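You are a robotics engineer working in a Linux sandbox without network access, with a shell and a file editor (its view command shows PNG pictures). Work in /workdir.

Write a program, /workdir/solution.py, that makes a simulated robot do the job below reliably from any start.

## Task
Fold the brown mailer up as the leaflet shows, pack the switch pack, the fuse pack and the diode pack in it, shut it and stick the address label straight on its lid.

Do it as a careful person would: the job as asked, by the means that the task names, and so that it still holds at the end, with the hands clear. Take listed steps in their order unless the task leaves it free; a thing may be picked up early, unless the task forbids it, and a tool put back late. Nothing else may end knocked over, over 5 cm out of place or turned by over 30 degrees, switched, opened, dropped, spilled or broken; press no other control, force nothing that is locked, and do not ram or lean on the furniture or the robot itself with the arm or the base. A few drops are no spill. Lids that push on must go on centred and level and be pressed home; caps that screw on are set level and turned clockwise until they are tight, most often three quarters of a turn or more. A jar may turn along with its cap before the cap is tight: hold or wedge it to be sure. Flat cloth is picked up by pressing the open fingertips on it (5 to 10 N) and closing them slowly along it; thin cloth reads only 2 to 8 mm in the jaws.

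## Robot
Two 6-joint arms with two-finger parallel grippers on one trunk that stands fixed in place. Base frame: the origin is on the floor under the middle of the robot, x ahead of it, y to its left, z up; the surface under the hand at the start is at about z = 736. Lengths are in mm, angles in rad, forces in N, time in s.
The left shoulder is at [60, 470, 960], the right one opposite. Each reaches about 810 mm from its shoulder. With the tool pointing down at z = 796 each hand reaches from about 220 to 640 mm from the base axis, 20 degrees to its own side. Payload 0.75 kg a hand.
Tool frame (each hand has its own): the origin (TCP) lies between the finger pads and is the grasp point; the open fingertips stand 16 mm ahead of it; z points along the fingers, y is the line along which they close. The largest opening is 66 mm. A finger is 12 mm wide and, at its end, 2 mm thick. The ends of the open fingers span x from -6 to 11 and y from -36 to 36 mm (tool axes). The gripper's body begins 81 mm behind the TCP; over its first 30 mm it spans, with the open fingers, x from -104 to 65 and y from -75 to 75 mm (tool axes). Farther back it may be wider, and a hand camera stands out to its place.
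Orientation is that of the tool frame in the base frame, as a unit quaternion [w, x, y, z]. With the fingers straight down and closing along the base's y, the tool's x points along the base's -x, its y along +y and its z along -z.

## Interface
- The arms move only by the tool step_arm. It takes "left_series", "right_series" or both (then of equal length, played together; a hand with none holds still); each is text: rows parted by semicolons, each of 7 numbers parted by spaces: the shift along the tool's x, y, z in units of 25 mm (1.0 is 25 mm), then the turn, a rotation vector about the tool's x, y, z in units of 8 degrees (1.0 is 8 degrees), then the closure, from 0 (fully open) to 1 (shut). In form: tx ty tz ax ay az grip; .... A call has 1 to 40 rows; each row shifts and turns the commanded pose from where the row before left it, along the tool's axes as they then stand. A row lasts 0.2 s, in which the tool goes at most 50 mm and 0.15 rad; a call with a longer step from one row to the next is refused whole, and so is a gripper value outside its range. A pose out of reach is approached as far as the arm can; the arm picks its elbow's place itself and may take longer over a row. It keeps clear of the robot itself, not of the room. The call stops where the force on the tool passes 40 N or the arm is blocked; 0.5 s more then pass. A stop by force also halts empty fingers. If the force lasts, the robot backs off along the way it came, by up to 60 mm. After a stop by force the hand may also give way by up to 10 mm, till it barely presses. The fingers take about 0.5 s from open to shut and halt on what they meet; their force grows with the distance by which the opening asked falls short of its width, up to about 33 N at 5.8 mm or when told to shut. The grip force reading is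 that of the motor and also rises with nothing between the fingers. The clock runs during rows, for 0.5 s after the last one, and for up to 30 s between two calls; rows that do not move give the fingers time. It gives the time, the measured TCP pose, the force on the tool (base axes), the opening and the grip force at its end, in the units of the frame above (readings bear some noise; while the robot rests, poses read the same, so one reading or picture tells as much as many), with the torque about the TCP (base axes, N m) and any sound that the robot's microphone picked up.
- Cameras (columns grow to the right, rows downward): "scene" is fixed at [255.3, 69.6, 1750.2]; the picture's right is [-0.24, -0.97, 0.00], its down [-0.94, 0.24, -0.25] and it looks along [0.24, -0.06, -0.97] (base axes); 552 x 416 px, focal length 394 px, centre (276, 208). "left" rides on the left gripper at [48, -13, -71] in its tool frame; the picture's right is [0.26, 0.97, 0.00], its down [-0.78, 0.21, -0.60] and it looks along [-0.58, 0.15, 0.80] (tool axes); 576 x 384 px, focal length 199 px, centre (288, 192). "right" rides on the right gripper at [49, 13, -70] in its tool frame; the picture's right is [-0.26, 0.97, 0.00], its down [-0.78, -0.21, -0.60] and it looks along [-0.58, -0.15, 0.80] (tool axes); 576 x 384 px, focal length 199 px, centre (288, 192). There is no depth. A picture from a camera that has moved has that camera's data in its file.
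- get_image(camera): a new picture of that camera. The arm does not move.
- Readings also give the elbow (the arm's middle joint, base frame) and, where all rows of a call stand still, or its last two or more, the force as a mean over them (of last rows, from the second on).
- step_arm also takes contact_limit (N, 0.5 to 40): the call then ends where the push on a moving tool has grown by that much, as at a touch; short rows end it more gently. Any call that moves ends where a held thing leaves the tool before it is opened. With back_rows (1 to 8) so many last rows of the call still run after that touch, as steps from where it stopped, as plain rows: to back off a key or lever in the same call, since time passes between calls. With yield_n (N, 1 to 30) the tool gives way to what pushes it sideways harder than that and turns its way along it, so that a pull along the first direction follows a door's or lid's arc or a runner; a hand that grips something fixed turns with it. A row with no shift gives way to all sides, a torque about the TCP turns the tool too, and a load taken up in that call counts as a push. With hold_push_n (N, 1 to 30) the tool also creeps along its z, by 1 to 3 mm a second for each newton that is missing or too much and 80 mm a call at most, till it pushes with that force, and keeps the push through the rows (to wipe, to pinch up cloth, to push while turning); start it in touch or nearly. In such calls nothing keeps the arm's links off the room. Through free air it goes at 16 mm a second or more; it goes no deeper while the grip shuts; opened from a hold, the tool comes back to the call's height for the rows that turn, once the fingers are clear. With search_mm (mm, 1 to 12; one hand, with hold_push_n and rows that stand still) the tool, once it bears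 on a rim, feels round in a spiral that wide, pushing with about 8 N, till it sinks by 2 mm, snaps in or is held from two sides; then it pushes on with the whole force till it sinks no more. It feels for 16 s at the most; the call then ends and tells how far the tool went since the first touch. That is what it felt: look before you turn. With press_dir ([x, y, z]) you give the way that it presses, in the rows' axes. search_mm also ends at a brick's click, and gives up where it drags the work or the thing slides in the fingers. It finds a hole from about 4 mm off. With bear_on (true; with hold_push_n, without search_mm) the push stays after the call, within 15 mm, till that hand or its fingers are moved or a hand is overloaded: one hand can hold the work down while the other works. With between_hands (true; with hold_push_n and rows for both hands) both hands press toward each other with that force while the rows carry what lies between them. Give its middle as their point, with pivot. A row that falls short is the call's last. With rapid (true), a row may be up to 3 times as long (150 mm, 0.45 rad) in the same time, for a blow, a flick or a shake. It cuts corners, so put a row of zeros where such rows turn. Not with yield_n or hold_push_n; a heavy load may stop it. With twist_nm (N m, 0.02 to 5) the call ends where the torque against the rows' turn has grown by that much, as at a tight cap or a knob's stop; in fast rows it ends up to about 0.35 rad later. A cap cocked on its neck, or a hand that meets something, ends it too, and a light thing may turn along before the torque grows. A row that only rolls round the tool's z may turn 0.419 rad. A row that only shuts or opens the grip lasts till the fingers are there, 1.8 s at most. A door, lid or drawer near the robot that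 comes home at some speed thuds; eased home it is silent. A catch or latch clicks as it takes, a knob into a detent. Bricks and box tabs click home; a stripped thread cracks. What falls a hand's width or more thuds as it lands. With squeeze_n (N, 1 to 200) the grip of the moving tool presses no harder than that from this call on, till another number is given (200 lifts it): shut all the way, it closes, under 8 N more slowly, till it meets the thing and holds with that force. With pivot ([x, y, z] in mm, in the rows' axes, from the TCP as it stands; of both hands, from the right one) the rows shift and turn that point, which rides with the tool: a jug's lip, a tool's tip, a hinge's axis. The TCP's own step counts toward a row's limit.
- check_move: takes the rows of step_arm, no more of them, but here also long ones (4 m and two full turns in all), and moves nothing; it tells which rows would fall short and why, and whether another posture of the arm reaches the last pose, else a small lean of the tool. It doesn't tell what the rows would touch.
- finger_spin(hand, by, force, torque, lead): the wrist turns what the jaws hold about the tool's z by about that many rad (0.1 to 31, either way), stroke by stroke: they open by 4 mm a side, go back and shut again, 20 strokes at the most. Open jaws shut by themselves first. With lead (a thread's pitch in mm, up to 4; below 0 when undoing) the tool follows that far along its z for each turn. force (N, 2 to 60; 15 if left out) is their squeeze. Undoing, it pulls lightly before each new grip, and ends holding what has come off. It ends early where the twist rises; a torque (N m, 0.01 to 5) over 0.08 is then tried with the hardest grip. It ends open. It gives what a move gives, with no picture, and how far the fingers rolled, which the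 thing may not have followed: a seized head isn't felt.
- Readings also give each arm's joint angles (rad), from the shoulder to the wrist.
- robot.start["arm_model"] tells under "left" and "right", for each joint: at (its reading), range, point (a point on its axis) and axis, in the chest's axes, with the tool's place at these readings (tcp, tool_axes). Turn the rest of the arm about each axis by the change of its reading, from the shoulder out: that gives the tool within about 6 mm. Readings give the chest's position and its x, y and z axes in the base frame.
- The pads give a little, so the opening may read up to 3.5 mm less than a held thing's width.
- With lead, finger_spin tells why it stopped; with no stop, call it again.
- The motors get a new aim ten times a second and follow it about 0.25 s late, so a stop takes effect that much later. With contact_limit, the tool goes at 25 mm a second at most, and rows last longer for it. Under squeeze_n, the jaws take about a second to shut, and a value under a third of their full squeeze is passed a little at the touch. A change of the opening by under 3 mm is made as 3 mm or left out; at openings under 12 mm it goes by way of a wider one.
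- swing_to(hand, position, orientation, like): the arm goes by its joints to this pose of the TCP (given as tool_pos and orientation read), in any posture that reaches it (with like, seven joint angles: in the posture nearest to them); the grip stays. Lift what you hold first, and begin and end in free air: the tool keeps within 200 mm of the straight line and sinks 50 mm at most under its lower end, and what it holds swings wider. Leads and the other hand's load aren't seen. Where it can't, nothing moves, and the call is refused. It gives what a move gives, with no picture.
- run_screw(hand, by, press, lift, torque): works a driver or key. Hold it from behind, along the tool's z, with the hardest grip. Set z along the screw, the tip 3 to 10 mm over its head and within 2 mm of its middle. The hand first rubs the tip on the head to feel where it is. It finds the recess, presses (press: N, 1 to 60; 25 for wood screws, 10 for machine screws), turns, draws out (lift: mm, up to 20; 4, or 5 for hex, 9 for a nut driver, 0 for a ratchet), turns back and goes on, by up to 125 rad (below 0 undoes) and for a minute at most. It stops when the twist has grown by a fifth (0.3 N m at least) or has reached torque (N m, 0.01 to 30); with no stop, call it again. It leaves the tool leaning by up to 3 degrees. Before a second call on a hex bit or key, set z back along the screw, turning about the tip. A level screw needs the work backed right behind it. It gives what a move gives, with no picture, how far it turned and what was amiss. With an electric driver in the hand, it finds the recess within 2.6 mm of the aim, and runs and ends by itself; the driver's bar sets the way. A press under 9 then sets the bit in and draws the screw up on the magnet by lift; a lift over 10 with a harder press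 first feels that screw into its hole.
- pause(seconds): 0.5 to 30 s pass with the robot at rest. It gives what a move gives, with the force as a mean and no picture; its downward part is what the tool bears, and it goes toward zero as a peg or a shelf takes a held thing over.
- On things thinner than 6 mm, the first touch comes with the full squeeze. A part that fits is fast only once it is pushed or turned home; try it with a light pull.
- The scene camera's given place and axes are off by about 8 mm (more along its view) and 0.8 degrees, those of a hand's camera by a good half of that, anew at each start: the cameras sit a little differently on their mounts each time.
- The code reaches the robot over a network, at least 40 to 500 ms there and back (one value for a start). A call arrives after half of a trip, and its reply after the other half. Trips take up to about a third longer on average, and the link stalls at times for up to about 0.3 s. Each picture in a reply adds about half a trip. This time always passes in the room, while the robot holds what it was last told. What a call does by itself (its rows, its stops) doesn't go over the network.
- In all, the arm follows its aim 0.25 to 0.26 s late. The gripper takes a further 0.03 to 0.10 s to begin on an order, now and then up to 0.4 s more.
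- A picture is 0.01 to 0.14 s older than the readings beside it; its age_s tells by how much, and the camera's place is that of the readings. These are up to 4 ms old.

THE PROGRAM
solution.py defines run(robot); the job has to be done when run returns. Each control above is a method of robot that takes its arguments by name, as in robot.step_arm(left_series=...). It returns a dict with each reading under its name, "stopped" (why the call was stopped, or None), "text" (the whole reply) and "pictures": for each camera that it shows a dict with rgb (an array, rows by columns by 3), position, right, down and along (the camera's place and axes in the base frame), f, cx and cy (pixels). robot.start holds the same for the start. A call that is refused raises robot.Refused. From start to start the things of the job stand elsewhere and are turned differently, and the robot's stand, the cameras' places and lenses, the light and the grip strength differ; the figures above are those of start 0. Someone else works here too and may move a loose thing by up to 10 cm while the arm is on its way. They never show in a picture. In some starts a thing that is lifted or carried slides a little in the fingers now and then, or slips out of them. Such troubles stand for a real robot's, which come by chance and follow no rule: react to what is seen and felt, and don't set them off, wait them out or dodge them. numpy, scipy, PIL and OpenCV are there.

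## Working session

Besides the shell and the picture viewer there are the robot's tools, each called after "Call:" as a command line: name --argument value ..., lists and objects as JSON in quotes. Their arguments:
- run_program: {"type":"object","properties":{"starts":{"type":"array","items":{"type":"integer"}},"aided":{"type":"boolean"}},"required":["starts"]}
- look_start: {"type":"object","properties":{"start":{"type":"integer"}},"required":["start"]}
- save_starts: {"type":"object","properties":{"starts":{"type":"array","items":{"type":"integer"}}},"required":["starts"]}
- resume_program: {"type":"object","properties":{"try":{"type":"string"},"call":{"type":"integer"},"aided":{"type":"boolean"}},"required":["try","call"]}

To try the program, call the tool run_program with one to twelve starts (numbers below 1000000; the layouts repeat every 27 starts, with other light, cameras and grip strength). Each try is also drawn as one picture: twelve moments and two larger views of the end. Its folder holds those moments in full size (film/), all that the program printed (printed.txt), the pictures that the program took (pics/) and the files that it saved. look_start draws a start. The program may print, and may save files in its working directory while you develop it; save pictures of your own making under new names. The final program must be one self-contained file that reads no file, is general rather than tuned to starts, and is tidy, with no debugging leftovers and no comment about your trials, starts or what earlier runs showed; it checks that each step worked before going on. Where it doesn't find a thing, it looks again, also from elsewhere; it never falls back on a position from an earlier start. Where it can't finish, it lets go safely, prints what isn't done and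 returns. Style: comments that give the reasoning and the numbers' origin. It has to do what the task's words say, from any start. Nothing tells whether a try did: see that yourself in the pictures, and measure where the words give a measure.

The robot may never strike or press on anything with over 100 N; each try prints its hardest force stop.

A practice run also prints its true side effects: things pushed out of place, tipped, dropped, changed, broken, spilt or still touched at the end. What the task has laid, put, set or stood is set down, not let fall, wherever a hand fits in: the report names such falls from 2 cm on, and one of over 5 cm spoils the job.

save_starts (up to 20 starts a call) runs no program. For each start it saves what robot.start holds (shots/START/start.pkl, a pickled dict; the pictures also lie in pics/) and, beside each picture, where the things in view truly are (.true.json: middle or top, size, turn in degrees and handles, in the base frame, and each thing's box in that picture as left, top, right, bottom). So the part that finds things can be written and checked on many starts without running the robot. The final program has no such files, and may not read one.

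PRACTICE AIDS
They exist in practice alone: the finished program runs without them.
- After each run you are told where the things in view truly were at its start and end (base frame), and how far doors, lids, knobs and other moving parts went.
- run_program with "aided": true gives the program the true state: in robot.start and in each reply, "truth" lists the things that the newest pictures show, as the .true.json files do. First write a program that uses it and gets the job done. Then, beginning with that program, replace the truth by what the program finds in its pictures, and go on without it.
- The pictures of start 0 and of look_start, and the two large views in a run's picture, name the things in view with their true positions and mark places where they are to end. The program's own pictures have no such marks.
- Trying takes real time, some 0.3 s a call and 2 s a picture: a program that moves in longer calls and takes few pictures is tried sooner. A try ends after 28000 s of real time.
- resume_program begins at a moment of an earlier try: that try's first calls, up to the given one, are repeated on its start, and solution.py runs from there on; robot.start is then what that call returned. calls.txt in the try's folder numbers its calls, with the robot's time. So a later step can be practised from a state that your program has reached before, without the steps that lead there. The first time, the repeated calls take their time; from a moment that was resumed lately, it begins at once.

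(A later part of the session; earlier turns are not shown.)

```bash
cd /workdir; cat > dev/tr.py <<'EOF'
"""python3 dev/tr.py run first last [arms] : tips and forces in the mailer frame"""
from util import *
def states(run):
    for e in entries(run):
        if 'left_tool_pos' in e and e.get('mailer') and e.get('cmd'):
            A={}
            for n,c in e['cmd'].items():
                a=A[n]=Arm.__new__(Arm); a.name=n; a.shoulder=SHOULDER[n]; a.reply=e; a.sent,a.q,a.sense,a.push,a.zero,a.trim,a.foot,a.mount=c
            yield e,A
def tip(a,M,q=None):
    T=M@a.tool(q); g=a.reading('gripper_width'); P=apply(T,[[x,y*g/2,TIP_Z] for x in TIP_X for y in(-1,1)])
    return np.r_[apply(T,fingertip(-np.sign(T[2,1]),g))[:2],P[:,2].min()]
if __name__=='__main__':
  for e,A in states(sys.argv[1]):
    if int(sys.argv[2])<=e['n']<=int(sys.argv[3]):
        o=[]; M=inverse(e['mailer'][0])
        for n,a in A.items():
            if n[0] in (sys.argv[4:] or ['lr'])[0]: o+=[n[0],tip(a,M,a.q),'is',tip(a,M),f'g{a.reading("gripper_width"):.1f}',rotate(M,a.reading('wrist_force')).round().astype(int)]
        print(e['n'],*o)
EOF
python3 dev/tr.py 028_start5 90 97 r; python3 dev/tr.py 028_start5 182 188 l; python3 dev/tr.py 028_start8 62 68 l; grep -n "^68 \|^67 " runs/028_start8/calls.txt | cut -c1-100
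```

```text
90 r [ -3.6 277.1   8.3] is [ -3.5 276.5   2.5] g65.0 [-17  22  -7]
91 r [ -3.6 277.1   8.3] is [ -3.3 277.6   3.6] g65.0 [-12  14  -7]
92 r [ -3.6 277.1   8.3] is [ -3.6 278.4   6.6] g65.0 [-16  18  -6]
93 r [ -3.6 277.1   8.3] is [ -3.  277.1   7.2] g65.0 [-16  19  -7]
94 r [ -3.6 277.1   8.3] is [ -1.9 275.2   5.8] g65.0 [-16  22  -7]
95 r [ -3.6 277.1   8.3] is [ -2.3 276.1   7.6] g65.0 [ 12 -15   2]
96 r [ -3.7 277.    0.4] is [ -3.9 277.8   1.6] g64.7 [ 7 -9  8]
97 r [  9.4 279.4  81.7] is [ 10.5 278.5  81.2] g65.0 [ 0 -1 -7]
182 l [ -24.4 -124.    33.4] is [ -24.7 -127.1   27.7] g65.5 [0 0 3]
183 l [ -23.4 -118.3    8.2] is [ -23.  -119.5    5.2] g65.5 [  3 -12   5]
184 l [ -23.4 -118.3    8.2] is [ -21.1 -119.8    5.8] g65.5 [ 1 -2 -6]
185 l [ -23.4 -118.3    8.2] is [ -23.5 -118.3    7.5] g65.5 [ 1  1 -5]
186 l [ -23.4 -118.3    0.2] is [ -24.4 -116.8    1.8] g65.4 [ 3 -7  9]
187 l [ -28.1 -124.    85.8] is [ -28.3 -126.1   84.1] g65.5 [-4 14 -5]
188 l [ -28.1 -124.    85.8] is [ -28.3 -126.7   84.1] g65.5 [-5 14 -5]
62 l [ 30. 274.   8.] is [ 29.4 275.3   4.8] g66.1 [-3  2 -6]
63 l [ 30. 274.   8.] is [ 29.  275.2   4.8] g66.1 [-2  2 -7]
64 l [ 30. 274.   8.] is [ 29.4 275.    6. ] g66.1 [-1  0 -6]
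65 l [ 30. 274.   8.] is [ 29.8 275.1   6.1] g66.1 [-3  3 -7]
66 l [ 30. 274.   8.] is [ 30.5 273.8   7.8] g66.1 [ 0  1 -7]
67 l [ 30. 274.   0.] is [ 31.3 272.7   1.4] g65.9 [-6  8  8]
68 l [ 30.  281.8  81.6] is [ 29.2 281.5  81.5] g66.1 [ 14 -14  -6]
67:67 134.1 s step_arm
68:68 138.0 s step_arm
```

```bash
cd /workdir; python3 - <<'EOF'
import sys; sys.path.insert(0,'dev')
from ed import sub
s=open('src/55_strokes.py').read()
a=s.index('def prying'); b=s.index('def sweeping')
s=s[:a]+'''def prying(shape, name, spots, goal=50.0):
    """Raise a flap that lies flat, by one of these spots on its cut edge.

    No finger gets under 3 mm card on a table.  But the open hand just spans a flap: one
    fingertip stands on the hinge, the other pad grips the cut edge, and the hand rocks over."""
    outward = PANELS[name].outward

    def keys_for(shape, ways):
        pivot = ways.spot * LEVEL + CARD * Z + (2.5 - OPEN - TIP_THICKNESS) * outward
        flat = touching(ways.axes, -ways.finger, OPEN + 2 * TIP_THICKNESS, pivot, -Z)

        def key(angle):
            bent = shape.bent({name: max(angle, 0)})
            return Key(shift(pivot) @ turn(hinge_axis(name), angle) @ shift(-pivot) @ flat, OPEN, bent)

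        # At -2 degrees the outer fingertip hangs 0.7 mm over the table.
        keys = [key(angle) for angle in np.linspace(-2, goal, 6)]
        return [backed_off(keys[0], 0, 30), *keys, backed_off(keys[-1], 15, 20)]

    ways = all_ways(spots, [heading(outward) + 90], (55, 70, 90, 110, 125), (0, 180))
    ways = ways._replace(finger=np.rint(ways.axes[:, :3, 1] @ outward), cost=10 * (1 + ways.axes[:, 2, 2]))
    return Stroke(shape, ways, keys_for)


'''+s[b:]
open('src/55_strokes.py','w').write(s)
sub('30',"TIP_Z, TIP_X = 15.5, (-1.0, 8.5)","TIP_Z, TIP_X, TIP_THICKNESS = 15.5, (-1.0, 8.5), 2.0")
s=open('src/65_handling.py').read()
a=s.index('    def pry(')
s=s[:a]+'''    def pry(self, parts, force=14.0, squeeze=10.0):
        (part,), rig = parts, self.rig
        _, down, *rocking, away = self.keys(part)
        rig.move(Path(part.arm).line(shift(7 * Z) @ down.tool, 40))
        rig.settle(part.arm, within=1.0)
        rig.move(Path(part.arm).line(down.tool, 15).wait(0.6, push=-force * Z))
        rig.move(Path(part.arm).wait(gap=0).wait(1.2), squeeze_n=squeeze)
        rig.move(self.path(part, [key._replace(gap=0, push=-force * Z, speed=30) for key in rocking]))
        rig.move(Path(part.arm).wait(gap=OPEN).wait(0.6).wait(push=NO_PUSH).line(away.tool), squeeze_n=200)
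'''
open('src/65_handling.py','w').write(s)
s=open('dev/aid.py').read()
a=s.index("trace(Bench,'look'"); b=s.index("trace(Handler,'drag'")
s=s[:a]+'''LAST=[0]
def show_look(b,r,*a):
    t=SPY.tstr().replace(', ',',')
    if t!=LAST[0]: LAST[0]=t; return f'{ps(b.mailer.pose)} {t}'
trace(Bench,'look',show_look)
'''+s[b:]
s=s.replace("f'{[wstr(p) for p in parts]} -> {ps(track[-1])}'","ps(track[-1])").replace("f'{[wstr(p) for p in r]}'","' '.join(map(wstr,r))").replace("log(traceback.format_exc()[-900:])","log(' < '.join(f'{f.name}:{f.lineno}' for f in traceback.extract_tb(sys.exc_info()[2])[::-1]),repr(sys.exc_info()[1]))")
open('dev/aid.py','w').write(s)
sub('dev/mock.py',"42*(f is _pry and n in k.touching) or ","")
EOF
cat > dev/x_pry.py <<'EOF'
def main(robot):
    b=begin(robot,Handler)
    for name,spots in(('right inner wall',[(215,y,0) for y in(-28,28)]),('front wall',[(x,-114.3,0) for x in(-55,-25,25,55)]),('back wall',[(x,112,0) for x in(-90,90)]),('left inner wall',[(-215,y,0) for y in(-28,28)])):
      for k in range(2):
        try:
            parts=b.engage([prying(b.shape,name,spots)])
            b.pry(parts)
        except Setback as e:
            log(e); b.rig.move(Path(parts[0].arm).wait(gap=OPEN).wait(.6),squeeze_n=200); b.lift_off(parts[0].arm)
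        b.look(parts[0].arm)
        if b.mailer.angles[name]>10: break
    save(b,'pried')
EOF
./go.sh x_pry 028_start5/state_52
```

```text
52 107s there is no place on the table where the arms can do this
52 107s main:1581 < run:1570 UnboundLocalError("cannot access local variable 'parts' where it is not associated with a value")
```

```bash
cd /workdir; python3 - <<'EOF'
import sys; sys.path.insert(0,'dev')
from ed import sub
sub('55',"def __init__(self, shape, ways, keys_for, also_clear_of=()):","def __init__(self, shape, ways, keys_for, also_clear_of=(), fingers=(1,)):")
sub('55',"""            wanted = np.clip(0.15 * norm(hand[:, :3] - fingertip(ways.finger[alive], key.gap)[:, None]), 0, 12)
""","""            tips = fingertip(np.outer(fingers, ways.finger[alive]), key.gap)
            wanted = np.clip(0.15 * norm(hand[:, :3] - tips[:, :, None]).min(0), 0, 12)
""")
sub('55',"""cost=10 * (1 + ways.axes[:, 2, 2]))
    return Stroke(shape, ways, keys_for)""","""cost=10 * (1 + ways.axes[:, 2, 2]))
    return Stroke(shape, ways, keys_for, fingers=BOTH)""")
sub('55',"ALL_ROUND =","BOTH = (1, -1)\nALL_ROUND =")
EOF
N=20 ./go.sh x_pry
```

```text
53 114s look (481.2,-225.1)/-131.2 
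53 114s engage R@[215,-28,0] az-90 el70 r360
58 125s look (481.2,-225.1)/-131.2 Ri22
59 130s look (481.2,-225.1)/-131.2 Ri22
59 130s engage R@[55,-114,0] az-180 el90 r360
64 142s look (481.2,-225.1)/-131.2 F22 Ri22
64 142s there is no place on the table where the arms can do this
66 146s look (481.2,-225.1)/-131.2 F22 Ri22
66 146s there is no place on the table where the arms can do this
68 150s look (481.2,-225.1)/-131.2 F22 Ri22
68 150s the arms find no hold to slide the mailer by
70 153s look (481.2,-225.1)/-131.2 F22 Ri22
70 153s the arms find no hold to slide the mailer by
72 157s look (481.2,-225.1)/-131.2 F22 Ri22
```

```bash
cd /workdir; python3 - <<'EOF'
import sys; sys.path.insert(0,'dev')
from ed import sub
sub('20',"""PANEL_BOX = np.array([[np.r_[p.outline.min(0), 0], np.r_[p.outline.max(0), CARD]] for p in PANELS.values()])
""","""PANEL_SIDES = {name: hull_sides(panel.outline) for name, panel in PANELS.items()}
""")
sub('20',"""EDGE_PANEL, EDGE_POINT, EDGE_NORMAL = edge""",'''def hull_sides(outline):
    """The outward normals of a convex hull's sides, and a point on each."""
    hull = cv2.convexHull(outline.astype(np.float32))[:, 0]
    hull = np.c_[hull, np.zeros(len(hull))]
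    return unit(np.cross(np.roll(hull, -1, 0) - hull, Z)), hull


EDGE_PANEL, EDGE_POINT, EDGE_NORMAL = edge''')
s=open('src/20_mailer.py').read()
a=s.index('    def distance(')
s=s[:a]+'''    def distance(self, points, names=NAMES):
        """From each point to the nearest of these panels; it comes out a little short off their corners."""
        flat = np.ascontiguousarray(points.reshape(-1, 3).T, np.float32)
        nearest = np.full(flat.shape[1], np.inf, np.float32)
        for name in names:
            normals, corners = PANEL_SIDES[name]
            normals = rotate(self.frame[name], np.vstack([Z, normals]))
            offsets = dot(normals, apply(self.frame[name], np.vstack([MID * Z, corners])))
            beyond = np.float32(normals) @ flat - np.float32(offsets)[:, None]
            nearest = np.minimum(nearest, np.maximum(abs(beyond[0]) - MID, 0) ** 2 + beyond[1:].max(0, initial=0) ** 2)
        return np.sqrt(nearest).reshape(points.shape[:-1])
'''
open('src/20_mailer.py','w').write(s)
EOF
sed -i "s/,('left inner wall',\[(-215,y,0) for y in(-28,28)\]))/,('right inner wall',[(215,y,0) for y in(-28,28)]))/; s/(('right inner wall',\[(215,y,0) for y in(-28,28)\]),/(/" dev/x_pry.py; N=20 ./go.sh x_pry
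```

```text
53 111s look (481.2,-225.1)/-131.2 
53 111s engage R@[55,-114,0] az-180 el90 r360
58 122s look (481.2,-225.1)/-131.2 F22
59 126s look (481.2,-225.1)/-131.2 F22
59 126s engage R@[90,112,0] az-0 el90 r180
64 138s look (481.2,-225.1)/-131.2 F22 B22
65 142s look (481.2,-225.1)/-131.2 F22 B22
65 142s engage R@[215,-28,0] az-90 el70 r360
70 154s look (481.2,-225.1)/-131.2 F22 B22 Ri22
```

Call:
resume_program --try "028_start5" --call 52 --aided true

```text
start 5: the program crashed; ended at 212 s after 62 calls; force stops 0; side effects: none; picture: runs/029_start5/film.png
truly, at the start (base frame, mm): brown mailer middle [483.0, -221.0, 749.0], turned -131.0 degrees; switch pack middle [357.0, 49.0, 756.0], turned 148.0 degrees; brown mailer inside top [486.0, -223.0, 751.0], turned -131.0 degrees; fuse pack middle [453.0, 124.0, 756.0], turned 171.0 degrees; diode pack middle [320.0, 213.0, 756.0], turned -158.0 degrees; address label middle [577.0, 152.0, 823.0], turned -78.0 degrees; brown mailer right front ear middle [355.0, -245.0, 749.0], turned to -0.0 degrees (shut 90.0, open 0.0); brown mailer front wall middle [421.0, -167.0, 749.0], turned to 0.0 degrees (shut 90.0, open 0.0); brown mailer right outer wall middle [408.0, -308.0, 749.0], turned to -0.0 degrees (shut 90.0, open 0.0); brown mailer right wall top middle [386.0, -334.0, 749.0], turned to -0.0 degrees (shut 90.0, open 0.0); brown mailer right inner wall middle [364.0, -360.0, 749.0], turned to -0.0 degrees (shut 90.0, open 0.0); brown mailer left front ear middle [488.0, -90.0, 749.0], turned to -0.0 degrees (shut 90.0, open 0.0); brown mailer right back ear middle [478.0, -352.0, 749.0], turned to 0.0 degrees (shut 90.0, open 0.0); brown mailer back wall middle [546.0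, -275.0, 749.0], turned to -0.0 degrees (shut 90.0, open 0.0); brown mailer left outer wall middle [558.0, -133.0, 749.0], turned to -0.0 degrees (shut 90.0, open 0.0); brown mailer left wall top middle [581.0, -107.0, 749.0], turned to -0.0 degrees (shut 90.0, open 0.0)
truly, at the end (base frame, mm): brown mailer middle [472.0, -241.0, 749.0], turned -128.0 degrees; switch pack middle [357.0, 49.0, 756.0], turned 148.0 degrees; brown mailer inside top [475.0, -244.0, 751.0], turned -128.0 degrees; fuse pack middle [453.0, 124.0, 756.0], turned 171.0 degrees; diode pack middle [320.0, 213.0, 756.0], turned -158.0 degrees; address label middle [577.0, 152.0, 823.0], turned -78.0 degrees; brown mailer right outer wall middle [401.0, -332.0, 749.0], turned to 0.0 degrees (shut 90.0, open 0.0); brown mailer right wall top middle [379.0, -359.0, 749.0], turned to 0.1 degrees (shut 90.0, open 0.0); brown mailer right back ear middle [472.0, -372.0, 750.0], turned to 1.4 degrees (shut 90.0, open 0.0); brown mailer right front ear middle [347.0, -274.0, 763.0], turned to 0.2 degrees (shut 90.0, open 0.0); brown mailer right inner wall middle [358.0, -386.0, 749.0], turned to 0.2 degrees (shut 90.0, open 0.0); brown mailer back wall middle [537.0, -293.0, 749.0], turned to 0.2 degrees (shut 90.0, open 0.0); brown mailer front wall middle [409.0, -192.0, 763.0], turned to 27.0 degrees (shut 90.0, open 0.0); brown mailer right lid wing middle [542.0, -418.0, 750.0], turned to 1.1 degrees (shut 90.0, open 0.0); brown mailer lid middle [601.0, -343.0, 749.0], turned to -0.3 degrees (shut 90.0, open 0.0); brown mailer left back ear middle [599.0, -211.0, 749.0], turned to 0.3 degrees (shut 90.0, open 0.0)
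truly, parts that move: brown mailer right front ear turns from 90 (shut) to 0 (open) degrees: -0 at the start, -0 to 0.3 on the way, 0.2 at the end; brown mailer front wall turns from 90 (shut) to 0 (open) degrees: 0 at the start, 0 to 58.1 on the way, 27 at the end; brown mailer right outer wall turns from 90 (shut) to 0 (open) degrees: -0 at the start, -3.5 to 0.6 on the way, 0 at the end; brown mailer right wall top turns from 90 (shut) to 0 (open) degrees: -0 at the start, -0 to 0.4 on the way, 0.1 at the end; brown mailer right inner wall turns from 90 (shut) to 0 (open) degrees: -0 at the start, -0 to 0.3 on the way, 0.2 at the end; brown mailer left front ear turns from 90 (shut) to 0 (open) degrees: -0 at the start, -0.1 to -0 on the way, -0.1 at the end; brown mailer right back ear turns from 90 (shut) to 0 (open) degrees: 0 at the start, 0 to 1.4 on the way, 1.4 at the end; brown mailer back wall turns from 90 (shut) to 0 (open) degrees: -0 at the start, -0.4 to 1.6 on the way, 0.2 at the end
test
```

```bash
cd /workdir; cat runs/029_start5/log.txt | cut -c1-170
```

```text
55 111s look (481.9,-224.8)/-131.2 M[483,-221,749]/-131/0 
55 111s engage R@[55,-114,0] az-180 el90 r360
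62 127s look (485.5,-234.2)/-130.2 M[492,-228,772]/-130/8 F6 B2
65 131s look (480.1,-235.7)/-126.6 M[483,-231,749]/-126/0 F6
65 131s engage R@[55,-114,0] az-180 el90 r360
78 154s look (478.9,-234.9)/-125.4 M[481,-230,749]/-125/0 F27
81 158s engage R@[90,112,0] az-0 el90 r180
88 175s look (471.4,-218.6)/-125.0 M[469,-218,773]/-123/5 F27 Ro-4
91 179s look (470.5,-243.6)/-129.4 M[473,-239,749]/-129/0 F27
94 180s engage R@[90,112,0] az-0 el90 r180
106 202s look (469.5,-246.4)/-128.7 M[472,-241,749]/-128/0 F27
106 202s the arms find no hold to slide the mailer by
110 207s the arms find no hold to slide the mailer by
114 211s SAVED pried
```

```bash
cd /workdir; sed -i 's/fingertip(-np.sign(T\[2,1\]),g)/fingertip(FINGER,g)/; s/^def states/FINGER=int(os.environ.get("F",0))\ndef states/' dev/tr.py; python3 dev/tr.py 029_start5 56 60 r; python3 dev/tr.py 029_start5 66 76 r; python3 dev/tr.py 029_start5 82 86 r;  python3 dev/tr.py 029_start5 100 104 r; ls runs/029_start5/pics | grep png | tr '\n' ' '
```

```text
56 r [ 55.  -83.8   7.6] is [ 55.7 -84.1   7.9] g66.0 [0 0 5]
57 r [ 55.  -83.8   0.6] is [ 55.8 -83.3   0.9] g65.8 [-8  0 24]
58 r [ 55.  -83.8   0.7] is [ 55.7 -82.5   1. ] g63.5 [-2  0 21]
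59 r [ 55.  -71.3  16.2] is [ 61.  -69.7   4.8] g35.6 [ 8 -5  7]
60 r [ 55.  -59.8  34.3] is [ 57.8 -60.2  27.7] g65.6 [ 2 -2 -8]
66 r [ 55.  -83.8   7.6] is [ 56.1 -84.    6.2] g65.7 [-3  1  4]
67 r [ 55.  -83.8   7.6] is [ 56.7 -82.9   5.4] g65.7 [-8  2 -4]
68 r [ 55.  -83.8   7.6] is [ 54.2 -84.5   6.4] g65.7 [-1  1 -6]
69 r [ 55.  -83.8   7.6] is [ 54.3 -84.3   6.5] g65.7 [-5  1 -8]
70 r [ 55.  -83.8   7.6] is [ 54.5 -84.3   6.5] g65.7 [-1 -1 -7]
71 r [ 55.  -83.8   7.6] is [ 55.  -84.2   6.5] g65.7 [-1  0 -8]
72 r [ 55.  -83.8   7.6] is [ 55.3 -83.8   7.1] g65.7 [-1  0 -8]
73 r [ 55.  -83.8   0.6] is [ 53.6 -83.    1. ] g65.6 [-2 -1 14]
74 r [ 55.  -83.8   0.7] is [ 54.  -82.2   1. ] g62.8 [ 0  0 13]
75 r [ 55.  -71.3   7.2] is [ 55.9 -71.2   5.3] g59.1 [ 6 -7 13]
76 r [ 55.  -59.8  34.2] is [ 55.9 -58.4  34.1] g65.9 [ 0 -1 -6]
82 r [90.  81.5  7.6] is [89.8 81.8  7.5] g65.9 [-3  2  4]
83 r [90.  81.5  0.6] is [90.2 81.9  0.9] g65.8 [-9  9 23]
84 r [90.  81.5  0.7] is [90.2 80.1  0.7] g62.7 [-7  6 23]
85 r [90.  69.  21.6] is [100.2  64.5   7.1] g21.4 [-1  2  3]
86 r [90.  57.5 34.3] is [92.4 57.  28.4] g65.8 [ -9   4 -10]
100 r [90.  81.5  7.6] is [90.2 80.8  7.7] g65.7 [-9  7 -6]
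101 r [90.  81.5  0.6] is [90.1 80.9  0.8] g65.4 [-3  2 14]
102 r [90.  81.5  0.7] is [90.1 79.8  0.8] g63.3 [-8  6 16]
103 r [90.  69.  18.4] is [97.2 64.8  9.2] g29.7 [-1  1  4]
104 r [90.  57.5 34.2] is [91.4 58.4 33.7] g66.0 [ -9   3 -10]
068_scene.png 070_scene.png 071_right.png 078_scene.png 079_right.png 081_scene.png 082_right.png 096_scene.png 097_right.png 099_scene.png 100_right.png 107_scene.png 108_right.png 110_scene.png 111_right.png 113_scene.png 114_right.png 126_scene.png 127_right.png 130_scene.png 131_right.png 134_scene.png 135_right.png 
```

```bash
cd /workdir; cat > dev/x_pry.py <<'EOF'
def trial(b,name,spots,force,squeeze,tilt,inset=0):
    rig=b.rig; part,=b.engage([prying(b.shape,name,spots)]); arm=part.arm
    hover,down,*_=b.keys(part); f=part.stroke.ways.finger[part.way]
    pivot=apply(down.tool,fingertip(-f,OPEN+4)); ax=rotate(b.mailer.pose,hinge_axis(name)); T=lambda a:turn(ax,a+2,pivot)@down.tool
    rig.move(Path(arm).line(shift(7*Z)@T(tilt),40)); rig.settle(arm,within=1.3)
    rig.move(Path(arm).line(T(tilt),15).wait(.6,push=-force*Z)); o=[]
    def rec():
        g=arm.reading('gripper_width'); P=PANELS[name]; h=tipm(b,arm,-f,g); e=tipm(b,arm,f,g)
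        o.append(f"[g{g:.1f} h{(h-P.hinge)@P.outward:.1f},{h[2]:.1f} e{e[2]:.1f} a{SPY.angles()[name]:.0f}]"); return g
    rig.move(Path(arm).wait(gap=0).wait(1.2),squeeze_n=squeeze); g0=rec()
    try:
        for a in(5,17):
            rig.move(Path(arm).line(T(a),30,fingertip(-f,OPEN)))
            if rec()<g0-6: break
        else: rig.move(Path(arm).line(T(-1),30,fingertip(-f,OPEN)))
    except Setback: o.append('stop')
    rig.move(Path(arm).wait(push=NO_PUSH).wait(gap=OPEN).by(3*Z,10).line(hover.tool),squeeze_n=200)
    log(name[0],force,squeeze,tilt,*o)
def main(robot):
    b=begin(robot,Handler); Handler.engage=Handler.engage.__closure__[0].cell_contents if callable(Handler.engage.__closure__[0].cell_contents) else Handler.engage
    Bench.look=Bench.look.__closure__[0].cell_contents if Bench.look.__closure__ else Bench.look
    for force in(8,15):
      for squeeze in(4,8,15):
        for tilt in(-1.5,-3):
          for name,spots in(('front wall',[(x,-114.3,0) for x in(55,)]),('back wall',[(x,112,0) for x in(90,)])):
            try: trial(b,name,spots,force,squeeze,tilt)
            except Setback as e: log(e)
EOF
N=3 ./go.sh x_pry
```

```text
237 470s look (481.2,-225.1)/-131.2 
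244 483s b 15 15 -3 [g66.0 h-3.0,2.9 e-0.6 a-0] [g66.0 h-3.0,3.2 e8.9 a-0] [g66.0 h-3.1,3.6 e22.9 a-0]
```

Call:
resume_program --try "028_start5" --call 52 --aided true

```text
start 5: the program crashed; ended at 626 s after 305 calls; force stops 0; side effects: none; picture: runs/030_start5/film.png
truly, at the start (base frame, mm): brown mailer middle [483.0, -221.0, 749.0], turned -131.0 degrees; switch pack middle [357.0, 49.0, 756.0], turned 148.0 degrees; brown mailer inside top [486.0, -223.0, 751.0], turned -131.0 degrees; fuse pack middle [453.0, 124.0, 756.0], turned 171.0 degrees; diode pack middle [320.0, 213.0, 756.0], turned -158.0 degrees; address label middle [577.0, 152.0, 823.0], turned -78.0 degrees; brown mailer right front ear middle [355.0, -245.0, 749.0], turned to -0.0 degrees (shut 90.0, open 0.0); brown mailer front wall middle [421.0, -167.0, 749.0], turned to 0.0 degrees (shut 90.0, open 0.0); brown mailer right outer wall middle [408.0, -308.0, 749.0], turned to -0.0 degrees (shut 90.0, open 0.0); brown mailer right wall top middle [386.0, -334.0, 749.0], turned to -0.0 degrees (shut 90.0, open 0.0); brown mailer right inner wall middle [364.0, -360.0, 749.0], turned to -0.0 degrees (shut 90.0, open 0.0); brown mailer left front ear middle [488.0, -90.0, 749.0], turned to -0.0 degrees (shut 90.0, open 0.0); brown mailer right back ear middle [478.0, -352.0, 749.0], turned to 0.0 degrees (shut 90.0, open 0.0); brown mailer back wall middle [546.0, -275.0, 749.0], turned to -0.0 degrees (shut 90.0, open 0.0); brown mailer left outer wall middle [558.0, -133.0, 749.0], turned to -0.0 degrees (shut 90.0, open 0.0); brown mailer left wall top middle [581.0, -107.0, 749.0], turned to -0.0 degrees (shut 90.0, open 0.0)
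truly, at the end (base frame, mm): brown mailer middle [519.0, -228.0, 751.0], turned -136.0 degrees; switch pack middle [357.0, 49.0, 756.0], turned 148.0 degrees; brown mailer inside top [521.0, -231.0, 753.0], turned -136.0 degrees; fuse pack middle [453.0, 124.0, 756.0], turned 171.0 degrees; diode pack middle [320.0, 213.0, 756.0], turned -158.0 degrees; address label middle [577.0, 152.0, 823.0], turned -78.0 degrees; brown mailer right back ear middle [501.0, -358.0, 750.0], turned to 0.0 degrees (shut 90.0, open 0.0); brown mailer right lid wing middle [564.0, -412.0, 750.0], turned to -0.1 degrees (shut 90.0, open 0.0); brown mailer back wall middle [576.0, -288.0, 750.0], turned to 3.3 degrees (shut 90.0, open 0.0); brown mailer right outer wall middle [436.0, -308.0, 751.0], turned to 0.1 degrees (shut 90.0, open 0.0); brown mailer right wall top middle [411.0, -332.0, 751.0], turned to 0.1 degrees (shut 90.0, open 0.0); brown mailer lid middle [633.0, -346.0, 750.0], turned to -0.4 degrees (shut 90.0, open 0.0); brown mailer right inner wall middle [386.0, -356.0, 752.0], turned to -0.0 degrees (shut 90.0, open 0.0); brown mailer right front ear middle [389.0, -241.0, 759.0], turned to 0.1 degrees (shut 90.0, open 0.0); brown mailer tuck flap middle [687.0, -402.0, 751.0], turned to 0.1 degrees (shut 90.0, open 0.0); brown mailer front wall middle [462.0, -169.0, 759.0], turned to 8.2 degrees (shut 90.0, open 0.0)
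truly, parts that move: brown mailer right front ear turns from 90 (shut) to 0 (open) degrees: -0 at the start, -0 to 0.2 on the way, 0.1 at the end; brown mailer front wall turns from 90 (shut) to 0 (open) degrees: 0 at the start, 0 to 25.9 on the way, 8.2 at the end; brown mailer right outer wall turns from 90 (shut) to 0 (open) degrees: -0 at the start, -0 to 0.6 on the way, 0.1 at the end; brown mailer right wall top turns from 90 (shut) to 0 (open) degrees: -0 at the start, -0 to 0.2 on the way, 0.1 at the end; brown mailer right inner wall turns from 90 (shut) to 0 (open) degrees: -0 at the start, -0.1 to -0 on the way, -0 at the end; brown mailer left front ear turns from 90 (shut) to 0 (open) degrees: -0 at the start, -0 to 0.1 on the way, 0.1 at the end; brown mailer right back ear turns from 90 (shut) to 0 (open) degrees: 0 at the start, -1.5 to 1.2 on the way, 0 at the end; brown mailer back wall turns from 90 (shut) to 0 (open) degrees: -0 at the start, -0.4 to 18.7 on the way, 3.3 at the end
test
```

```bash
cd /workdir; cat runs/030_start5/log.txt | cut -c1-170
```

```text
61 128s f 8 4 -1.5 [g64.0 h-1.1,3.6 e1.8 a0] [g63.9 h-1.2,4.0 e9.4 a7] [g46.6 h4.1,4.4 e17.9 a0]
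75 151s b 8 4 -1.5 [g62.7 h-2.3,3.7 e2.2 a0] [g47.0 h1.8,4.1 e8.0 a0]
83 168s f 8 4 -3 [g52.2 h10.7,3.8 e1.1 a-0] [g34.9 h13.6,3.5 e6.5 a0]
93 187s b 8 4 -3 [g56.0 h4.9,3.6 e0.8 a0] [g38.8 h8.8,4.2 e7.5 a0]
103 207s f 8 8 -1.5 [g63.6 h-0.9,3.7 e1.5 a0] [g62.2 h0.5,3.8 e9.0 a7] [g44.6 h6.6,4.0 e17.1 a0]
115 228s b 8 8 -1.5 [g62.0 h-1.4,3.7 e2.1 a0] [g45.7 h5.0,4.4 e8.4 a0]
126 249s f 8 8 -3 [g55.7 h8.4,3.5 e0.7 a0] [g55.6 h8.1,4.7 e9.6 a8] [g55.6 h7.4,5.8 e22.1 a20]
141 272s b 8 8 -3 [g62.3 h-2.0,2.8 e-0.5 a0] [g49.8 h2.2,3.2 e7.5 a0]
151 292s f 8 15 -1.5 [g62.5 h-0.3,3.5 e1.9 a3] [g58.4 h3.2,4.1 e9.1 a10] [g57.2 h3.5,5.3 e21.7 a21]
167 315s b 8 15 -1.5 [g35.7 h15.5,2.9 e2.2 a0] [g10.9 h22.5,3.4 e4.3 a0]
184 339s f 8 15 -3 [g57.0 h6.1,3.8 e0.8 a4] [g26.1 h19.8,7.9 e10.1 a6]
200 363s b 8 15 -3 [g46.0 h11.8,3.7 e1.6 a0] [g11.8 h21.7,4.0 e5.0 a-0]
215 386s f 15 4 -1.5 [g61.4 h0.9,2.8 e0.8 a5] [g61.3 h0.7,3.2 e8.3 a11] [g49.6 h3.3,3.8 e18.3 a6]
228 408s b 15 4 -1.5 [g61.8 h-1.5,3.5 e1.6 a0] [g46.5 h2.1,3.9 e7.5 a-0]
242 431s f 15 4 -3 [g60.1 h5.1,3.4 e0.4 a6] [g59.4 h3.8,4.0 e9.3 a12] [g39.0 h9.4,4.2 e15.6 a5]
256 455s b 15 4 -3 [g61.4 h-0.5,3.2 e0.2 a0] [g59.7 h-0.4,3.6 e8.4 a0] [g38.4 h5.2,3.8 e14.6 a0]
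268 476s f 15 8 -1.5 [g63.0 h-0.7,3.6 e1.6 a4] [g60.9 h1.2,3.9 e9.1 a10] [g60.8 h0.8,4.0 e21.4 a22]
279 496s b 15 8 -1.5 [g60.5 h-0.4,3.5 e1.6 a-0] [g60.3 h-0.7,3.9 e8.9 a7] [g41.5 h3.6,4.5 e16.2 a0]
293 520s f 15 8 -3 [g60.3 h4.9,3.5 e0.7 a5] [g60.2 h4.4,4.1 e9.2 a12] [g59.0 h4.2,4.9 e22.0 a24]
305 541s b 15 8 -3 [g58.8 h1.7,2.6 e-0.5 a0] [g44.2 h2.0,3.1 e6.5 a1]
321 567s f 15 15 -1.5 [g62.9 h-0.7,3.5 e1.5 a6] [g57.5 h3.9,4.6 e9.6 a13] [g57.4 h3.1,5.4 e22.0 a24]
335 590s b 15 15 -1.5 [g63.2 h-3.3,3.2 e1.5 a0] [g40.7 h-0.1,3.4 e6.2 a0]
346 610s f 15 15 -3 [g60.0 h5.1,3.3 e0.6 a6] [g56.5 h6.8,4.6 e9.9 a14] [g56.4 h6.1,5.5 e22.1 a26]
357 626s b 15 15 -3 [g55.9 h4.5,3.1 e0.3 a0] [g55.8 h3.6,3.7 e8.5 a7] [g55.8 h3.0,4.4 e20.2 a19]
```

```bash
cd /workdir; python3 - <<'EOF'
s=open('dev/x_pry.py').read()
a=s.index("    for force in(8,15)")
s=s[:a]+'''    for name,spots in(('tuck',[(x,271,0) for x in(0,)]),('left inner wall',[(-215,y,0) for y in(-28,)]),('front wall',[(x,-114.3,0) for x in(40,)])):
      for squeeze in(9,14):
        for tilt in(-2.0,-2.5,-3):
            try: trial(b,name,spots,18,squeeze,tilt)
            except Setback as e: log(e)
'''
s=s.replace("for a in(5,17):","for a in(2,8):")
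open('dev/x_pry.py','w').write(s)
EOF
N=100 ./go.sh x_pry 028_start8/state_52 | grep -v look | cut -c1-40 | awk 'NR%6==0'
```

```text
97 197s t 18 14 -2.5 [g66.1 h-6.4,2.9 e0
142 289s l 18 14 -2.0 [g66.1 h-1.6,2.9 e
190 375s f 18 14 -2.0 [g66.1 h-0.8,2.9 e
```

Call:
resume_program --try "028_start8" --call 52 --aided true

```text
start 8: the program crashed; ended at 423 s after 183 calls; force stops 0; side effects: none; picture: runs/031_start8/film.png
truly, at the start (base frame, mm): brown mailer middle [460.0, -242.0, 746.0], turned 3.0 degrees; switch pack middle [305.0, 65.0, 753.0], turned 39.0 degrees; brown mailer inside top [460.0, -238.0, 748.0], turned 3.0 degrees; fuse pack middle [399.0, 77.0, 753.0], turned 27.0 degrees; diode pack middle [413.0, 158.0, 753.0], turned 112.0 degrees; address label middle [541.0, 6.0, 820.0], turned -60.0 degrees; brown mailer left outer wall middle [346.0, -249.0, 746.0], turned to -0.0 degrees (shut 90.0, open 0.0); brown mailer left wall top middle [311.0, -251.0, 746.0], turned to -0.0 degrees (shut 90.0, open 0.0); brown mailer left back ear middle [353.0, -167.0, 746.0], turned to 0.0 degrees (shut 90.0, open 0.0); brown mailer tuck flap middle [446.0, -1.0, 746.0], turned to -0.0 degrees (shut 90.0, open 0.0); brown mailer left inner wall middle [277.0, -253.0, 746.0], turned to -0.0 degrees (shut 90.0, open 0.0); brown mailer left front ear middle [363.0, -330.0, 746.0], turned to -0.0 degrees (shut 90.0, open 0.0); brown mailer back wall middle [456.0, -159.0, 746.0], turned to -0.0 degrees (shut 90.0, open 0.0); brown mailer left lid wing middle [356.0, -84.0, 746.0], turned to 0.0 degrees (shut 90.0, open 0.0); brown mailer front wall middle [465.0, -325.0, 746.0], turned to 0.0 degrees (shut 90.0, open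 0.0); brown mailer lid middle [451.0, -78.0, 746.0], turned to -0.0 degrees (shut 90.0, open 0.0)
truly, at the end (base frame, mm): brown mailer middle [443.0, -321.0, 746.0], turned 14.0 degrees; switch pack middle [305.0, 65.0, 753.0], turned 39.0 degrees; brown mailer inside top [442.0, -317.0, 748.0], turned 14.0 degrees; fuse pack middle [399.0, 77.0, 753.0], turned 27.0 degrees; diode pack middle [413.0, 158.0, 753.0], turned 112.0 degrees; address label middle [541.0, 6.0, 820.0], turned -60.0 degrees; brown mailer front wall middle [463.0, -401.0, 746.0], turned to -0.0 degrees (shut 90.0, open 0.0); brown mailer right front ear middle [562.0, -375.0, 747.0], turned to 0.4 degrees (shut 90.0, open 0.0); brown mailer right outer wall middle [555.0, -293.0, 746.0], turned to 0.0 degrees (shut 90.0, open 0.0); brown mailer right wall top middle [588.0, -284.0, 746.0], turned to 0.0 degrees (shut 90.0, open 0.0); brown mailer left front ear middle [364.0, -425.0, 747.0], turned to 0.6 degrees (shut 90.0, open 0.0); brown mailer right inner wall middle [621.0, -276.0, 746.0], turned to 0.0 degrees (shut 90.0, open 0.0); brown mailer back wall middle [423.0, -240.0, 746.0], turned to -0.0 degrees (shut 90.0, open 0.0); brown mailer right back ear middle [522.0, -217.0, 746.0], turned to 0.1 degrees (shut 90.0, open 0.0); brown mailer left outer wall middle [332.0, -349.0, 746.0], turned to -0.0 degrees (shut 90.0, open 0.0); brown mailer left wall top middle [298.0, -358.0, 746.0], turned to 0.0 degrees (shut 90.0, open 0.0)
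truly, parts that move: brown mailer left outer wall turns from 90 (shut) to 0 (open) degrees: -0 at the start, -0 to 0.1 on the way, -0 at the end; brown mailer left wall top turns from 90 (shut) to 0 (open) degrees: -0 at the start, -0 to -0 on the way, 0 at the end; brown mailer left back ear turns from 90 (shut) to 0 (open) degrees: 0 at the start, 0 to 0.1 on the way, 0.1 at the end; brown mailer tuck flap turns from 90 (shut) to 0 (open) degrees: -0 at the start, -0 to 11.7 on the way, 0 at the end; brown mailer left inner wall turns from 90 (shut) to 0 (open) degrees: -0 at the start, -0 to -0 on the way, -0 at the end; brown mailer left front ear turns from 90 (shut) to 0 (open) degrees: -0 at the start, -0 to 0.6 on the way, 0.6 at the end; brown mailer back wall turns from 90 (shut) to 0 (open) degrees: -0 at the start, -0 to -0 on the way, -0 at the end; brown mailer left lid wing turns from 90 (shut) to 0 (open) degrees: 0 at the start, 0 to 0.3 on the way, 0.3 at the end
test
```

```bash
cd /workdir; cat runs/031_start8/log.txt | cut -c1-170
```

```text
64 130s drag (440.0,-260.0)/10.0
82 161s t 18 9 -2.0 [g61.2 h-4.3,2.8 e0.5 a0] [g61.0 h-4.9,2.9 e4.8 a4] [g60.8 h-5.6,3.3 e11.3 a11]
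101 189s t 18 9 -2.5 [g65.2 h-6.4,3.2 e0.4 a0] [g63.5 h-6.6,3.1 e4.9 a5] [g63.2 h-7.0,3.3 e11.8 a12]
117 214s t 18 9 -3 [g59.4 h0.2,3.0 e0.2 a0] [g58.9 h-2.7,3.1 e5.0 a5] [g58.5 h-2.9,3.2 e11.1 a11]
131 236s t 18 14 -2.0 [g61.2 h-4.7,3.0 e0.3 a0] [g53.1 h-2.0,3.3 e4.8 a5]
141 256s t 18 14 -2.5 [g61.6 h-3.2,3.0 e0.3 a1] [g61.2 h-3.6,2.9 e4.8 a6] [g54.5 h-0.6,3.5 e10.8 a10]
155 279s t 18 14 -3 [g58.9 h-0.1,3.6 e0.8 a0] [g58.0 h-1.8,3.7 e5.5 a5] [g54.4 h-0.5,3.9 e11.3 a10]
155 279s the arms find no hold to slide the mailer by
155 279s the arms find no hold to slide the mailer by
155 279s the arms find no hold to slide the mailer by
155 279s the arms find no hold to slide the mailer by
155 279s the arms find no hold to slide the mailer by
155 279s the arms find no hold to slide the mailer by
170 312s f 18 9 -2.0 [g63.9 h-1.5,3.0 e0.4 a0] [g63.7 h-1.4,3.1 e4.9 a4] [g62.8 h-0.9,3.5 e11.9 a10]
180 331s f 18 9 -2.5 [g64.4 h0.0,3.3 e0.4 a0] [g62.6 h-0.1,3.4 e5.2 a4] [g62.5 h-0.2,3.7 e11.8 a10]
195 354s f 18 9 -3 [g60.5 h4.4,3.3 e0.6 a0] [g60.3 h4.0,3.6 e5.4 a4] [g60.1 h3.3,3.8 e11.7 a10]
207 376s f 18 14 -2.0 [g63.2 h-0.4,3.0 e0.5 a0] [g55.6 h4.9,3.9 e5.8 a4]
223 401s f 18 14 -2.5 [g60.7 h2.9,3.0 e0.5 a0] [g60.7 h3.0,3.2 e5.0 a4] [g59.6 h3.4,4.0 e12.3 a11]
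235 423s f 18 14 -3 [g57.1 h7.2,3.1 e0.4 a0] [g56.9 h7.0,3.5 e5.6 a5] [g56.7 h7.0,4.2 e12.2 a11]
```

```bash
cd /workdir
python3 - <<'EOF'
import sys; sys.path.insert(0,'dev')
from ed import sub
s=open('src/65_handling.py').read()
a=s.index('    def pry(')
s=s[:a]+'''    def pry(self, parts):
        """The squeeze has to carry the flap's edge by friction, yet not make the other fingertip slip."""
        (part,), rig, push = parts, self.rig, -18 * Z
        _, down, *rocking, _ = self.keys(part)
        rig.move(Path(part.arm).line(shift(7 * Z) @ down.tool, 40))
        rig.settle(part.arm, within=1.2)
        rig.move(Path(part.arm).line(down.tool, 15).wait(0.6, push=push).wait(gap=0).wait(1.2), squeeze_n=9.5)
        for key in rocking:
            rig.move(self.path(part, [key._replace(gap=0, push=push, speed=20)]))
            if part.arm.reading('gripper_width') < 48:  # the edge has slipped out
                break
        self.lift_off(part.arm, gap=OPEN)
'''
a=s.index('    def lift_off('); b=s.index('    def slide(')
s=s[:a]+'''    def lift_off(self, *arms, gap=None):
        """Take the load off where the hands are, then draw them back."""
        self.rig.move(*[Path(arm).through([arm.joints()], push=NO_PUSH).wait(gap=gap).by(8 * Z, 15 if gap else 40)
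                        .line(shift(25 * Z) @ arm.tool() @ shift(-20 * Z)) for arm in arms], squeeze_n=200)

'''+s[b:]
a=s.index('def lying_spots'); b=s.index('class Handler')
s=s[:a]+s[b:]
s=s.replace("[::-3], 240)","[::-3], DRAG_SPREAD)")
open('src/65_handling.py','w').write(s)
sub('55','np.linspace(-2, goal, 6)','(-2.2, 10, 22, 36, goal)')
sub('55','At -2 degrees the outer fingertip hangs 0.7 mm over the table','At -2.2 degrees the outer fingertip just clears the table')
sub('58','class Stations:','''# Two fingertips turn the blank without slipping if they press small panels at least this far apart.
DRAG_SPREAD = 240.0


def lying_spots(shape):
    """The middles of the small panels that lie flat on the table, on their top face."""
    return np.reshape([shape.corners(name).mean(0) * LEVEL + CARD * Z for name in NAMES
                       if shape.corners(name)[:, 2].max() < 6 and name.endswith(('ear', 'wing', 'er wall'))], (-1, 3))


def hold_strain(room, shape, stations):
    """Roughly how hard it is to get hold of the mailer at these stations: from 0 (easy) to 1 (impossible)."""
    def reach(points, farthest):
        return [1 + (norm((points - shoulder) * LEVEL) - farthest) / 60 for shoulder in SHOULDER.values()]

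    spots = lying_spots(shape)
    there = apply(stations[:, None], spots)
    left, right = np.maximum(reach(there, 660), (45 - room.from_edge[room.cells(there)]) / 25)
    a, b = np.nonzero(norm(spots - spots[:, None]) > DRAG_SPREAD)
    strain = np.maximum(left[:, a], right[:, b]).min(1, initial=1)
    if standing_walls(shape):
        strain = np.minimum(strain, np.min(reach(stations[:, :3, 3], 580), 0))
    return strain


class Stations:''')
sub('58','''np.array_split(self.poses, 30)])
''','''np.array_split(self.poses, 30)])
        self.crowding = np.maximum(self.crowding, hold_strain(room, mailer.at(np.eye(4)), self.poses))
''')
open('src/55_strokes.py','a').write('''

def standing_walls(shape):
    return []
''')
EOF
cat > dev/t9.py <<'EOF'
from t6 import *
def desc(st):
    w=st.ways; z=-w.axes[:,:3,2]; az=heading(z).round(); el=np.degrees(np.arcsin(z[:,2])).round()
    from collections import Counter
    c=lambda v:dict(sorted(Counter(np.round(v,1).tolist()).items()))
    return f'{len(az)} x{c(w.spot[:,0])} y{c(w.spot[:,1])} az{c(az)} el{c(el)} fol{c(w.follow)} mincost {w.cost.min(initial=9):.1f}'.replace('.0:',':').replace(', ',' ')
if __name__=='__main__':
  for B_,L_ in((25,8),(35,18),(50,25)):
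    s=Mailer().bent({'back wall':B_,'lid':L_,'tuck':25})
    for goal in (115,160):
      t=time.time(); st=sweeping(s,'lid',all_ways(spots_on('lid',(15,40,65,90),(0,60)),range(-30,211,15),(10,20,30,42),(90,135,180,225,270),(1,),(0,.3,.6)),{'back wall':goal},0,back_to=.5)
      print(B_,goal,desc(st),round(time.time()-t,1))
EOF
python3 build.py; python3 dev/t9.py
```

```text
25 115 77 x{0: 38 60: 39} y{179.5: 31 204.5: 46} az{60: 5 75: 22 90: 24 105: 22 120: 4} el{10: 69 20: 8} fol{0: 43 0.3: 22 0.6: 12} mincost 0.3 0.2
25 160 59 x{0: 29 60: 30} y{179.5: 21 204.5: 38} az{60: 5 75: 14 90: 22 105: 14 120: 4} el{10: 49 20: 8 30: 2} fol{0: 2 0.3: 43 0.6: 14} mincost 0.3 0.2
35 115 795 x{0: 399 60: 396} y{129.5: 39 154.5: 238 179.5: 251 204.5: 267} az{45: 35 60: 117 75: 170 90: 182 105: 164 120: 104 135: 23} el{10: 451 20: 276 30: 66 42: 2} fol{0: 308 0.3: 265 0.6: 222} mincost 0.0 0.3
35 160 600 x{0: 298 60: 302} y{129.5: 33 154.5: 171 179.5: 189 204.5: 207} az{45: 15 60: 83 75: 140 90: 144 105: 136 120: 72 135: 10} el{10: 285 20: 213 30: 86 42: 16} fol{0: 44 0.3: 301 0.6: 255} mincost 0.0 0.3
50 115 2299 x{0: 1140 60: 1159} y{129.5: 523 154.5: 562 179.5: 595 204.5: 619} az{30: 43 45: 181 60: 353 75: 402 90: 432 105: 396 120: 343 135: 139 150: 10} el{10: 700 20: 705 30: 662 42: 232} fol{0: 767 0.3: 795 0.6: 737} mincost 0.0 0.4
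50 160 1553 x{0: 770 60: 783} y{129.5: 352 154.5: 386 179.5: 401 204.5: 414} az{30: 24 45: 112 60: 235 75: 286 90: 300 105: 280 120: 224 135: 85 150: 7} el{10: 358 20: 413 30: 478 42: 304} fol{0: 118 0.3: 647 0.6: 788} mincost 0.0 0.3
```

```bash
cd /workdir; python3 - <<'EOF'
import sys; sys.path.insert(0,'dev')
from ed import sub
sub('58','''Part = namedtuple''','''# mismatch tells from the two hands' spots what it costs to use them together.
Task = namedtuple('Task', 'strokes mismatch', defaults=(lambda a, b: 0,))
Part = namedtuple''')
s=open('src/58_planning.py').read()
a=s.index('def pair_up'); b=s.index('    best = (np.inf, None)',a)
s=s[:a]+'''def pair_up(arms, task, costs, stations):
    """The cheapest ways that keep the arms clear of each other at all these stations.  Gives the cost and the parts."""
    strokes = task.strokes
    # A little chance in the short list keeps it from being all of one kind.
    ways = [cheapest(c + np.random.default_rng(0).uniform(0, 3, len(c)), 100) for c in costs]
    if not all(map(len, ways)):
        return np.inf, None
    if len(strokes) == 1:
        return costs[0].min(), [Part(arms[0], strokes[0], costs[0].argmin())]
    total = (costs[0][ways[0], None] + costs[1][ways[1]]
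             + task.mismatch(strokes[0].ways.spot[ways[0], None], strokes[1].ways.spot[ways[1]]))
    first, second = ([swept_balls(*part, station).astype(np.float32) for station in stations]
                     for part in zip(arms, strokes, ways))
'''+s[b:]
s=s.replace("list(map(Part, arms, task, (","list(map(Part, arms, strokes, (").replace("zip(order, task)], [station])\n                for","zip(order, task.strokes)],\n                        [station]) for").replace("for stroke in task] for arm","for stroke in task.strokes] for arm")
open('src/58_planning.py','w').write(s)
sub('65','''        task = [pressing(self.shape, lying_spots(self.shape))] * 2
        costs = [np.maximum.accumulate(way_costs(self.room, arm, task[0], track)) for arm in self.rig.arms]
''','''        task = Task([pressing(self.shape, lying_spots(self.shape))] * 2,
                    lambda a, b: np.where(norm(a - b) > DRAG_SPREAD, 0, np.inf))
        costs = [np.maximum.accumulate(way_costs(self.room, arm, task.strokes[0], track)) for arm in self.rig.arms]
''')
sub('65',"[::-3], DRAG_SPREAD)","[::-3])")
EOF
cat > src/70_folding.py <<'EOF'
# ---------------------------------------------------------------------------
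# The folds
# ---------------------------------------------------------------------------

UPPER_ROLLS = (90, 135, 180, 225, 270)


def on_card(xs, ys):
    return [(sign * x, y, CARD) for sign in BOTH for x in xs for y in ys]


def out_of_line(a, b):
    """A push that is far to one side of the hold twists the blank up."""
    return (abs(a[..., 0] - b[..., 0]) / 90) ** 4


def pry_tuck(shape):
    return Task([prying(shape, 'tuck', spots_on('tuck', flap_length('tuck'), (-30, 0, 30)), 42)])


def lift_lid(shape):
    goal = {'back wall': 76, 'lid': 25}
    ways = scooping('tuck', spots_on('tuck', 46, (-30, 0, 30)), range(-45, 46, 15), (32, 40))
    return Task([sweeping(shape, 'tuck', ways, goal, OPEN, lead=14, rubbing=('tuck',), back_to=0.4),
                 pressing(shape, on_card((20, 60), (-15, 20)), [shape.bent(goal)])], out_of_line)


def crease_back_wall(shape, depth):
    goal = {'back wall': depth}
    ways = all_ways(spots_on('lid', (15, 35), (-58, 58)), range(45, 136, 15), (15, 22, 30, 42), UPPER_ROLLS,
                    follows=(0, 0.25, 0.5))
    return Task([sweeping(shape, 'lid', ways, goal, dwell=14, back_to=(80 - shape.angles['back wall']) / (depth - shape.angles['back wall'])),
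                 pressing(shape, on_card([138], (-10, 15, 40)), [shape.bent({'back wall': a}) for a in (120, depth)])],
                out_of_line)


def pry_front_wall(shape):
    return Task([prying(shape, 'front wall', spots_on('front wall', flap_length('front wall'), (-55, -25, 25, 55)))])


def crease_front_wall(shape, depth):
    goal = {'front wall': depth}
    ways = scooping('front wall', spots_on('front wall', 52, (-62, 62)), range(-45, 46, 15), (32, 40), (0, 0.2))
    return Task([sweeping(shape, 'front wall', ways, goal, OPEN, dwell=14, lead=12, rubbing=('front wall',),
                          back_to=(82 - shape.angles['front wall']) / (depth - shape.angles['front wall'])),
                 pressing(shape, on_card([138], (-40, -15, 10)), [shape.bent({'front wall': a}) for a in (120, depth)])],
                out_of_line)
EOF
python3 - <<'EOF'
import sys; sys.path.insert(0,'/workdir/dev')
from ed import sub
sub('55',"def scooping(name, spots, azimuths, elevations):","def scooping(name, spots, azimuths, elevations, follows=(0,)):")
sub('55',"elevations, (90, 270))","elevations, (90, 270), follows=follows)")
EOF
cat > dev/x_back.py <<'EOF'
STEPS=[(pry_tuck,'pry',{'tuck':20},lambda A:A['tuck']>13 or A['back wall']>20),
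 (lift_lid,'perform',{'back wall':37,'lid':9},lambda A:A['back wall']>25),
 (lambda s:crease_back_wall(s,152),'perform',{'back wall':87},lambda A:A['back wall']>70),
 (pry_front_wall,'pry',{'front wall':25},lambda A:A['front wall']>14),
 (lambda s:crease_front_wall(s,152),'perform',{'front wall':87},lambda A:A['front wall']>70)]
def main(robot):
    b=begin(robot,Handler)
    for i,(t,how,out,done) in enumerate(STEPS):
      for k in range(3):
        if done(b.mailer.angles): break
        if k==2: return
        def later():
            s=b.shape.bent(out)
            for t,_,o,_ in STEPS[i+1:]: yield t(s); s=s.bent(o)
        task=t(b.shape); log('step',i,[len(k.ways.cost) for k in task.strokes])
        parts=b.engage(task,later())
        getattr(b,how)(parts); b.look(*[p.arm for p in parts]); save(b,'')
EOF
time N=100 ./go.sh x_back 028_start8/state_52 | grep -v look;  for f in 028_start4/state_51 028_start5/state_52 024_start1/state_52; do python3 dev/mock.py $f | grep -v "look\|step"; done
```

```text
52 111s step 0 [30]
57 125s drag (420.0,-220.0)/30.0
62 140s drag (440.0,-180.0)/90.0
67 155s drag (440.0,-160.0)/160.0
68 162s engage R@[30,271,0] az-0 el90 r360
75 176s step 1 [84, 344]
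76 183s engage R@[30,260,0] az90 el40 r90 L@[60,-15,3] az-30 el54 r180
81 202s step 2 [74, 244]
82 212s engage R@[58,150,0] az105 el15 r225 L@[138,15,3] az-30 el68 r270
87 242s step 3 [0]
87 242s best_for:1231 < engage:1449 < g:1631 < main:1678 < run:1660 Setback('there is no place on the table where the arms can do this')

57 120s drag (420.0,-220.0)/30.0
62 135s drag (440.0,-180.0)/90.0
67 150s drag (440.0,-160.0)/160.0
68 157s engage R@[30,271,0] az-0 el90 r360
76 178s engage R@[30,260,0] az90 el40 r90 L@[60,-15,3] az-30 el54 r180
82 207s engage R@[58,150,0] az105 el15 r225 L@[138,15,3] az-30 el68 r270
87 237s best_for:1231 < engage:1449 < g:1631 < main:1678 < run:1660 Setback('there is no place on the table where the arms can do this')

57 121s drag (420.0,-220.0)/30.0
62 136s drag (440.0,-180.0)/90.0
67 151s drag (440.0,-160.0)/160.0
68 158s engage R@[30,271,0] az-0 el90 r360
76 179s engage R@[30,260,0] az90 el40 r90 L@[60,-15,3] az-30 el54 r180
82 209s engage R@[58,150,0] az105 el15 r225 L@[138,15,3] az-30 el68 r270
87 238s best_for:1231 < engage:1449 < g:1631 < main:1678 < run:1660 Setback('there is no place on the table where the arms can do this')


real	0m5.827s
user	0m6.811s
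sys	0m0.148s
```

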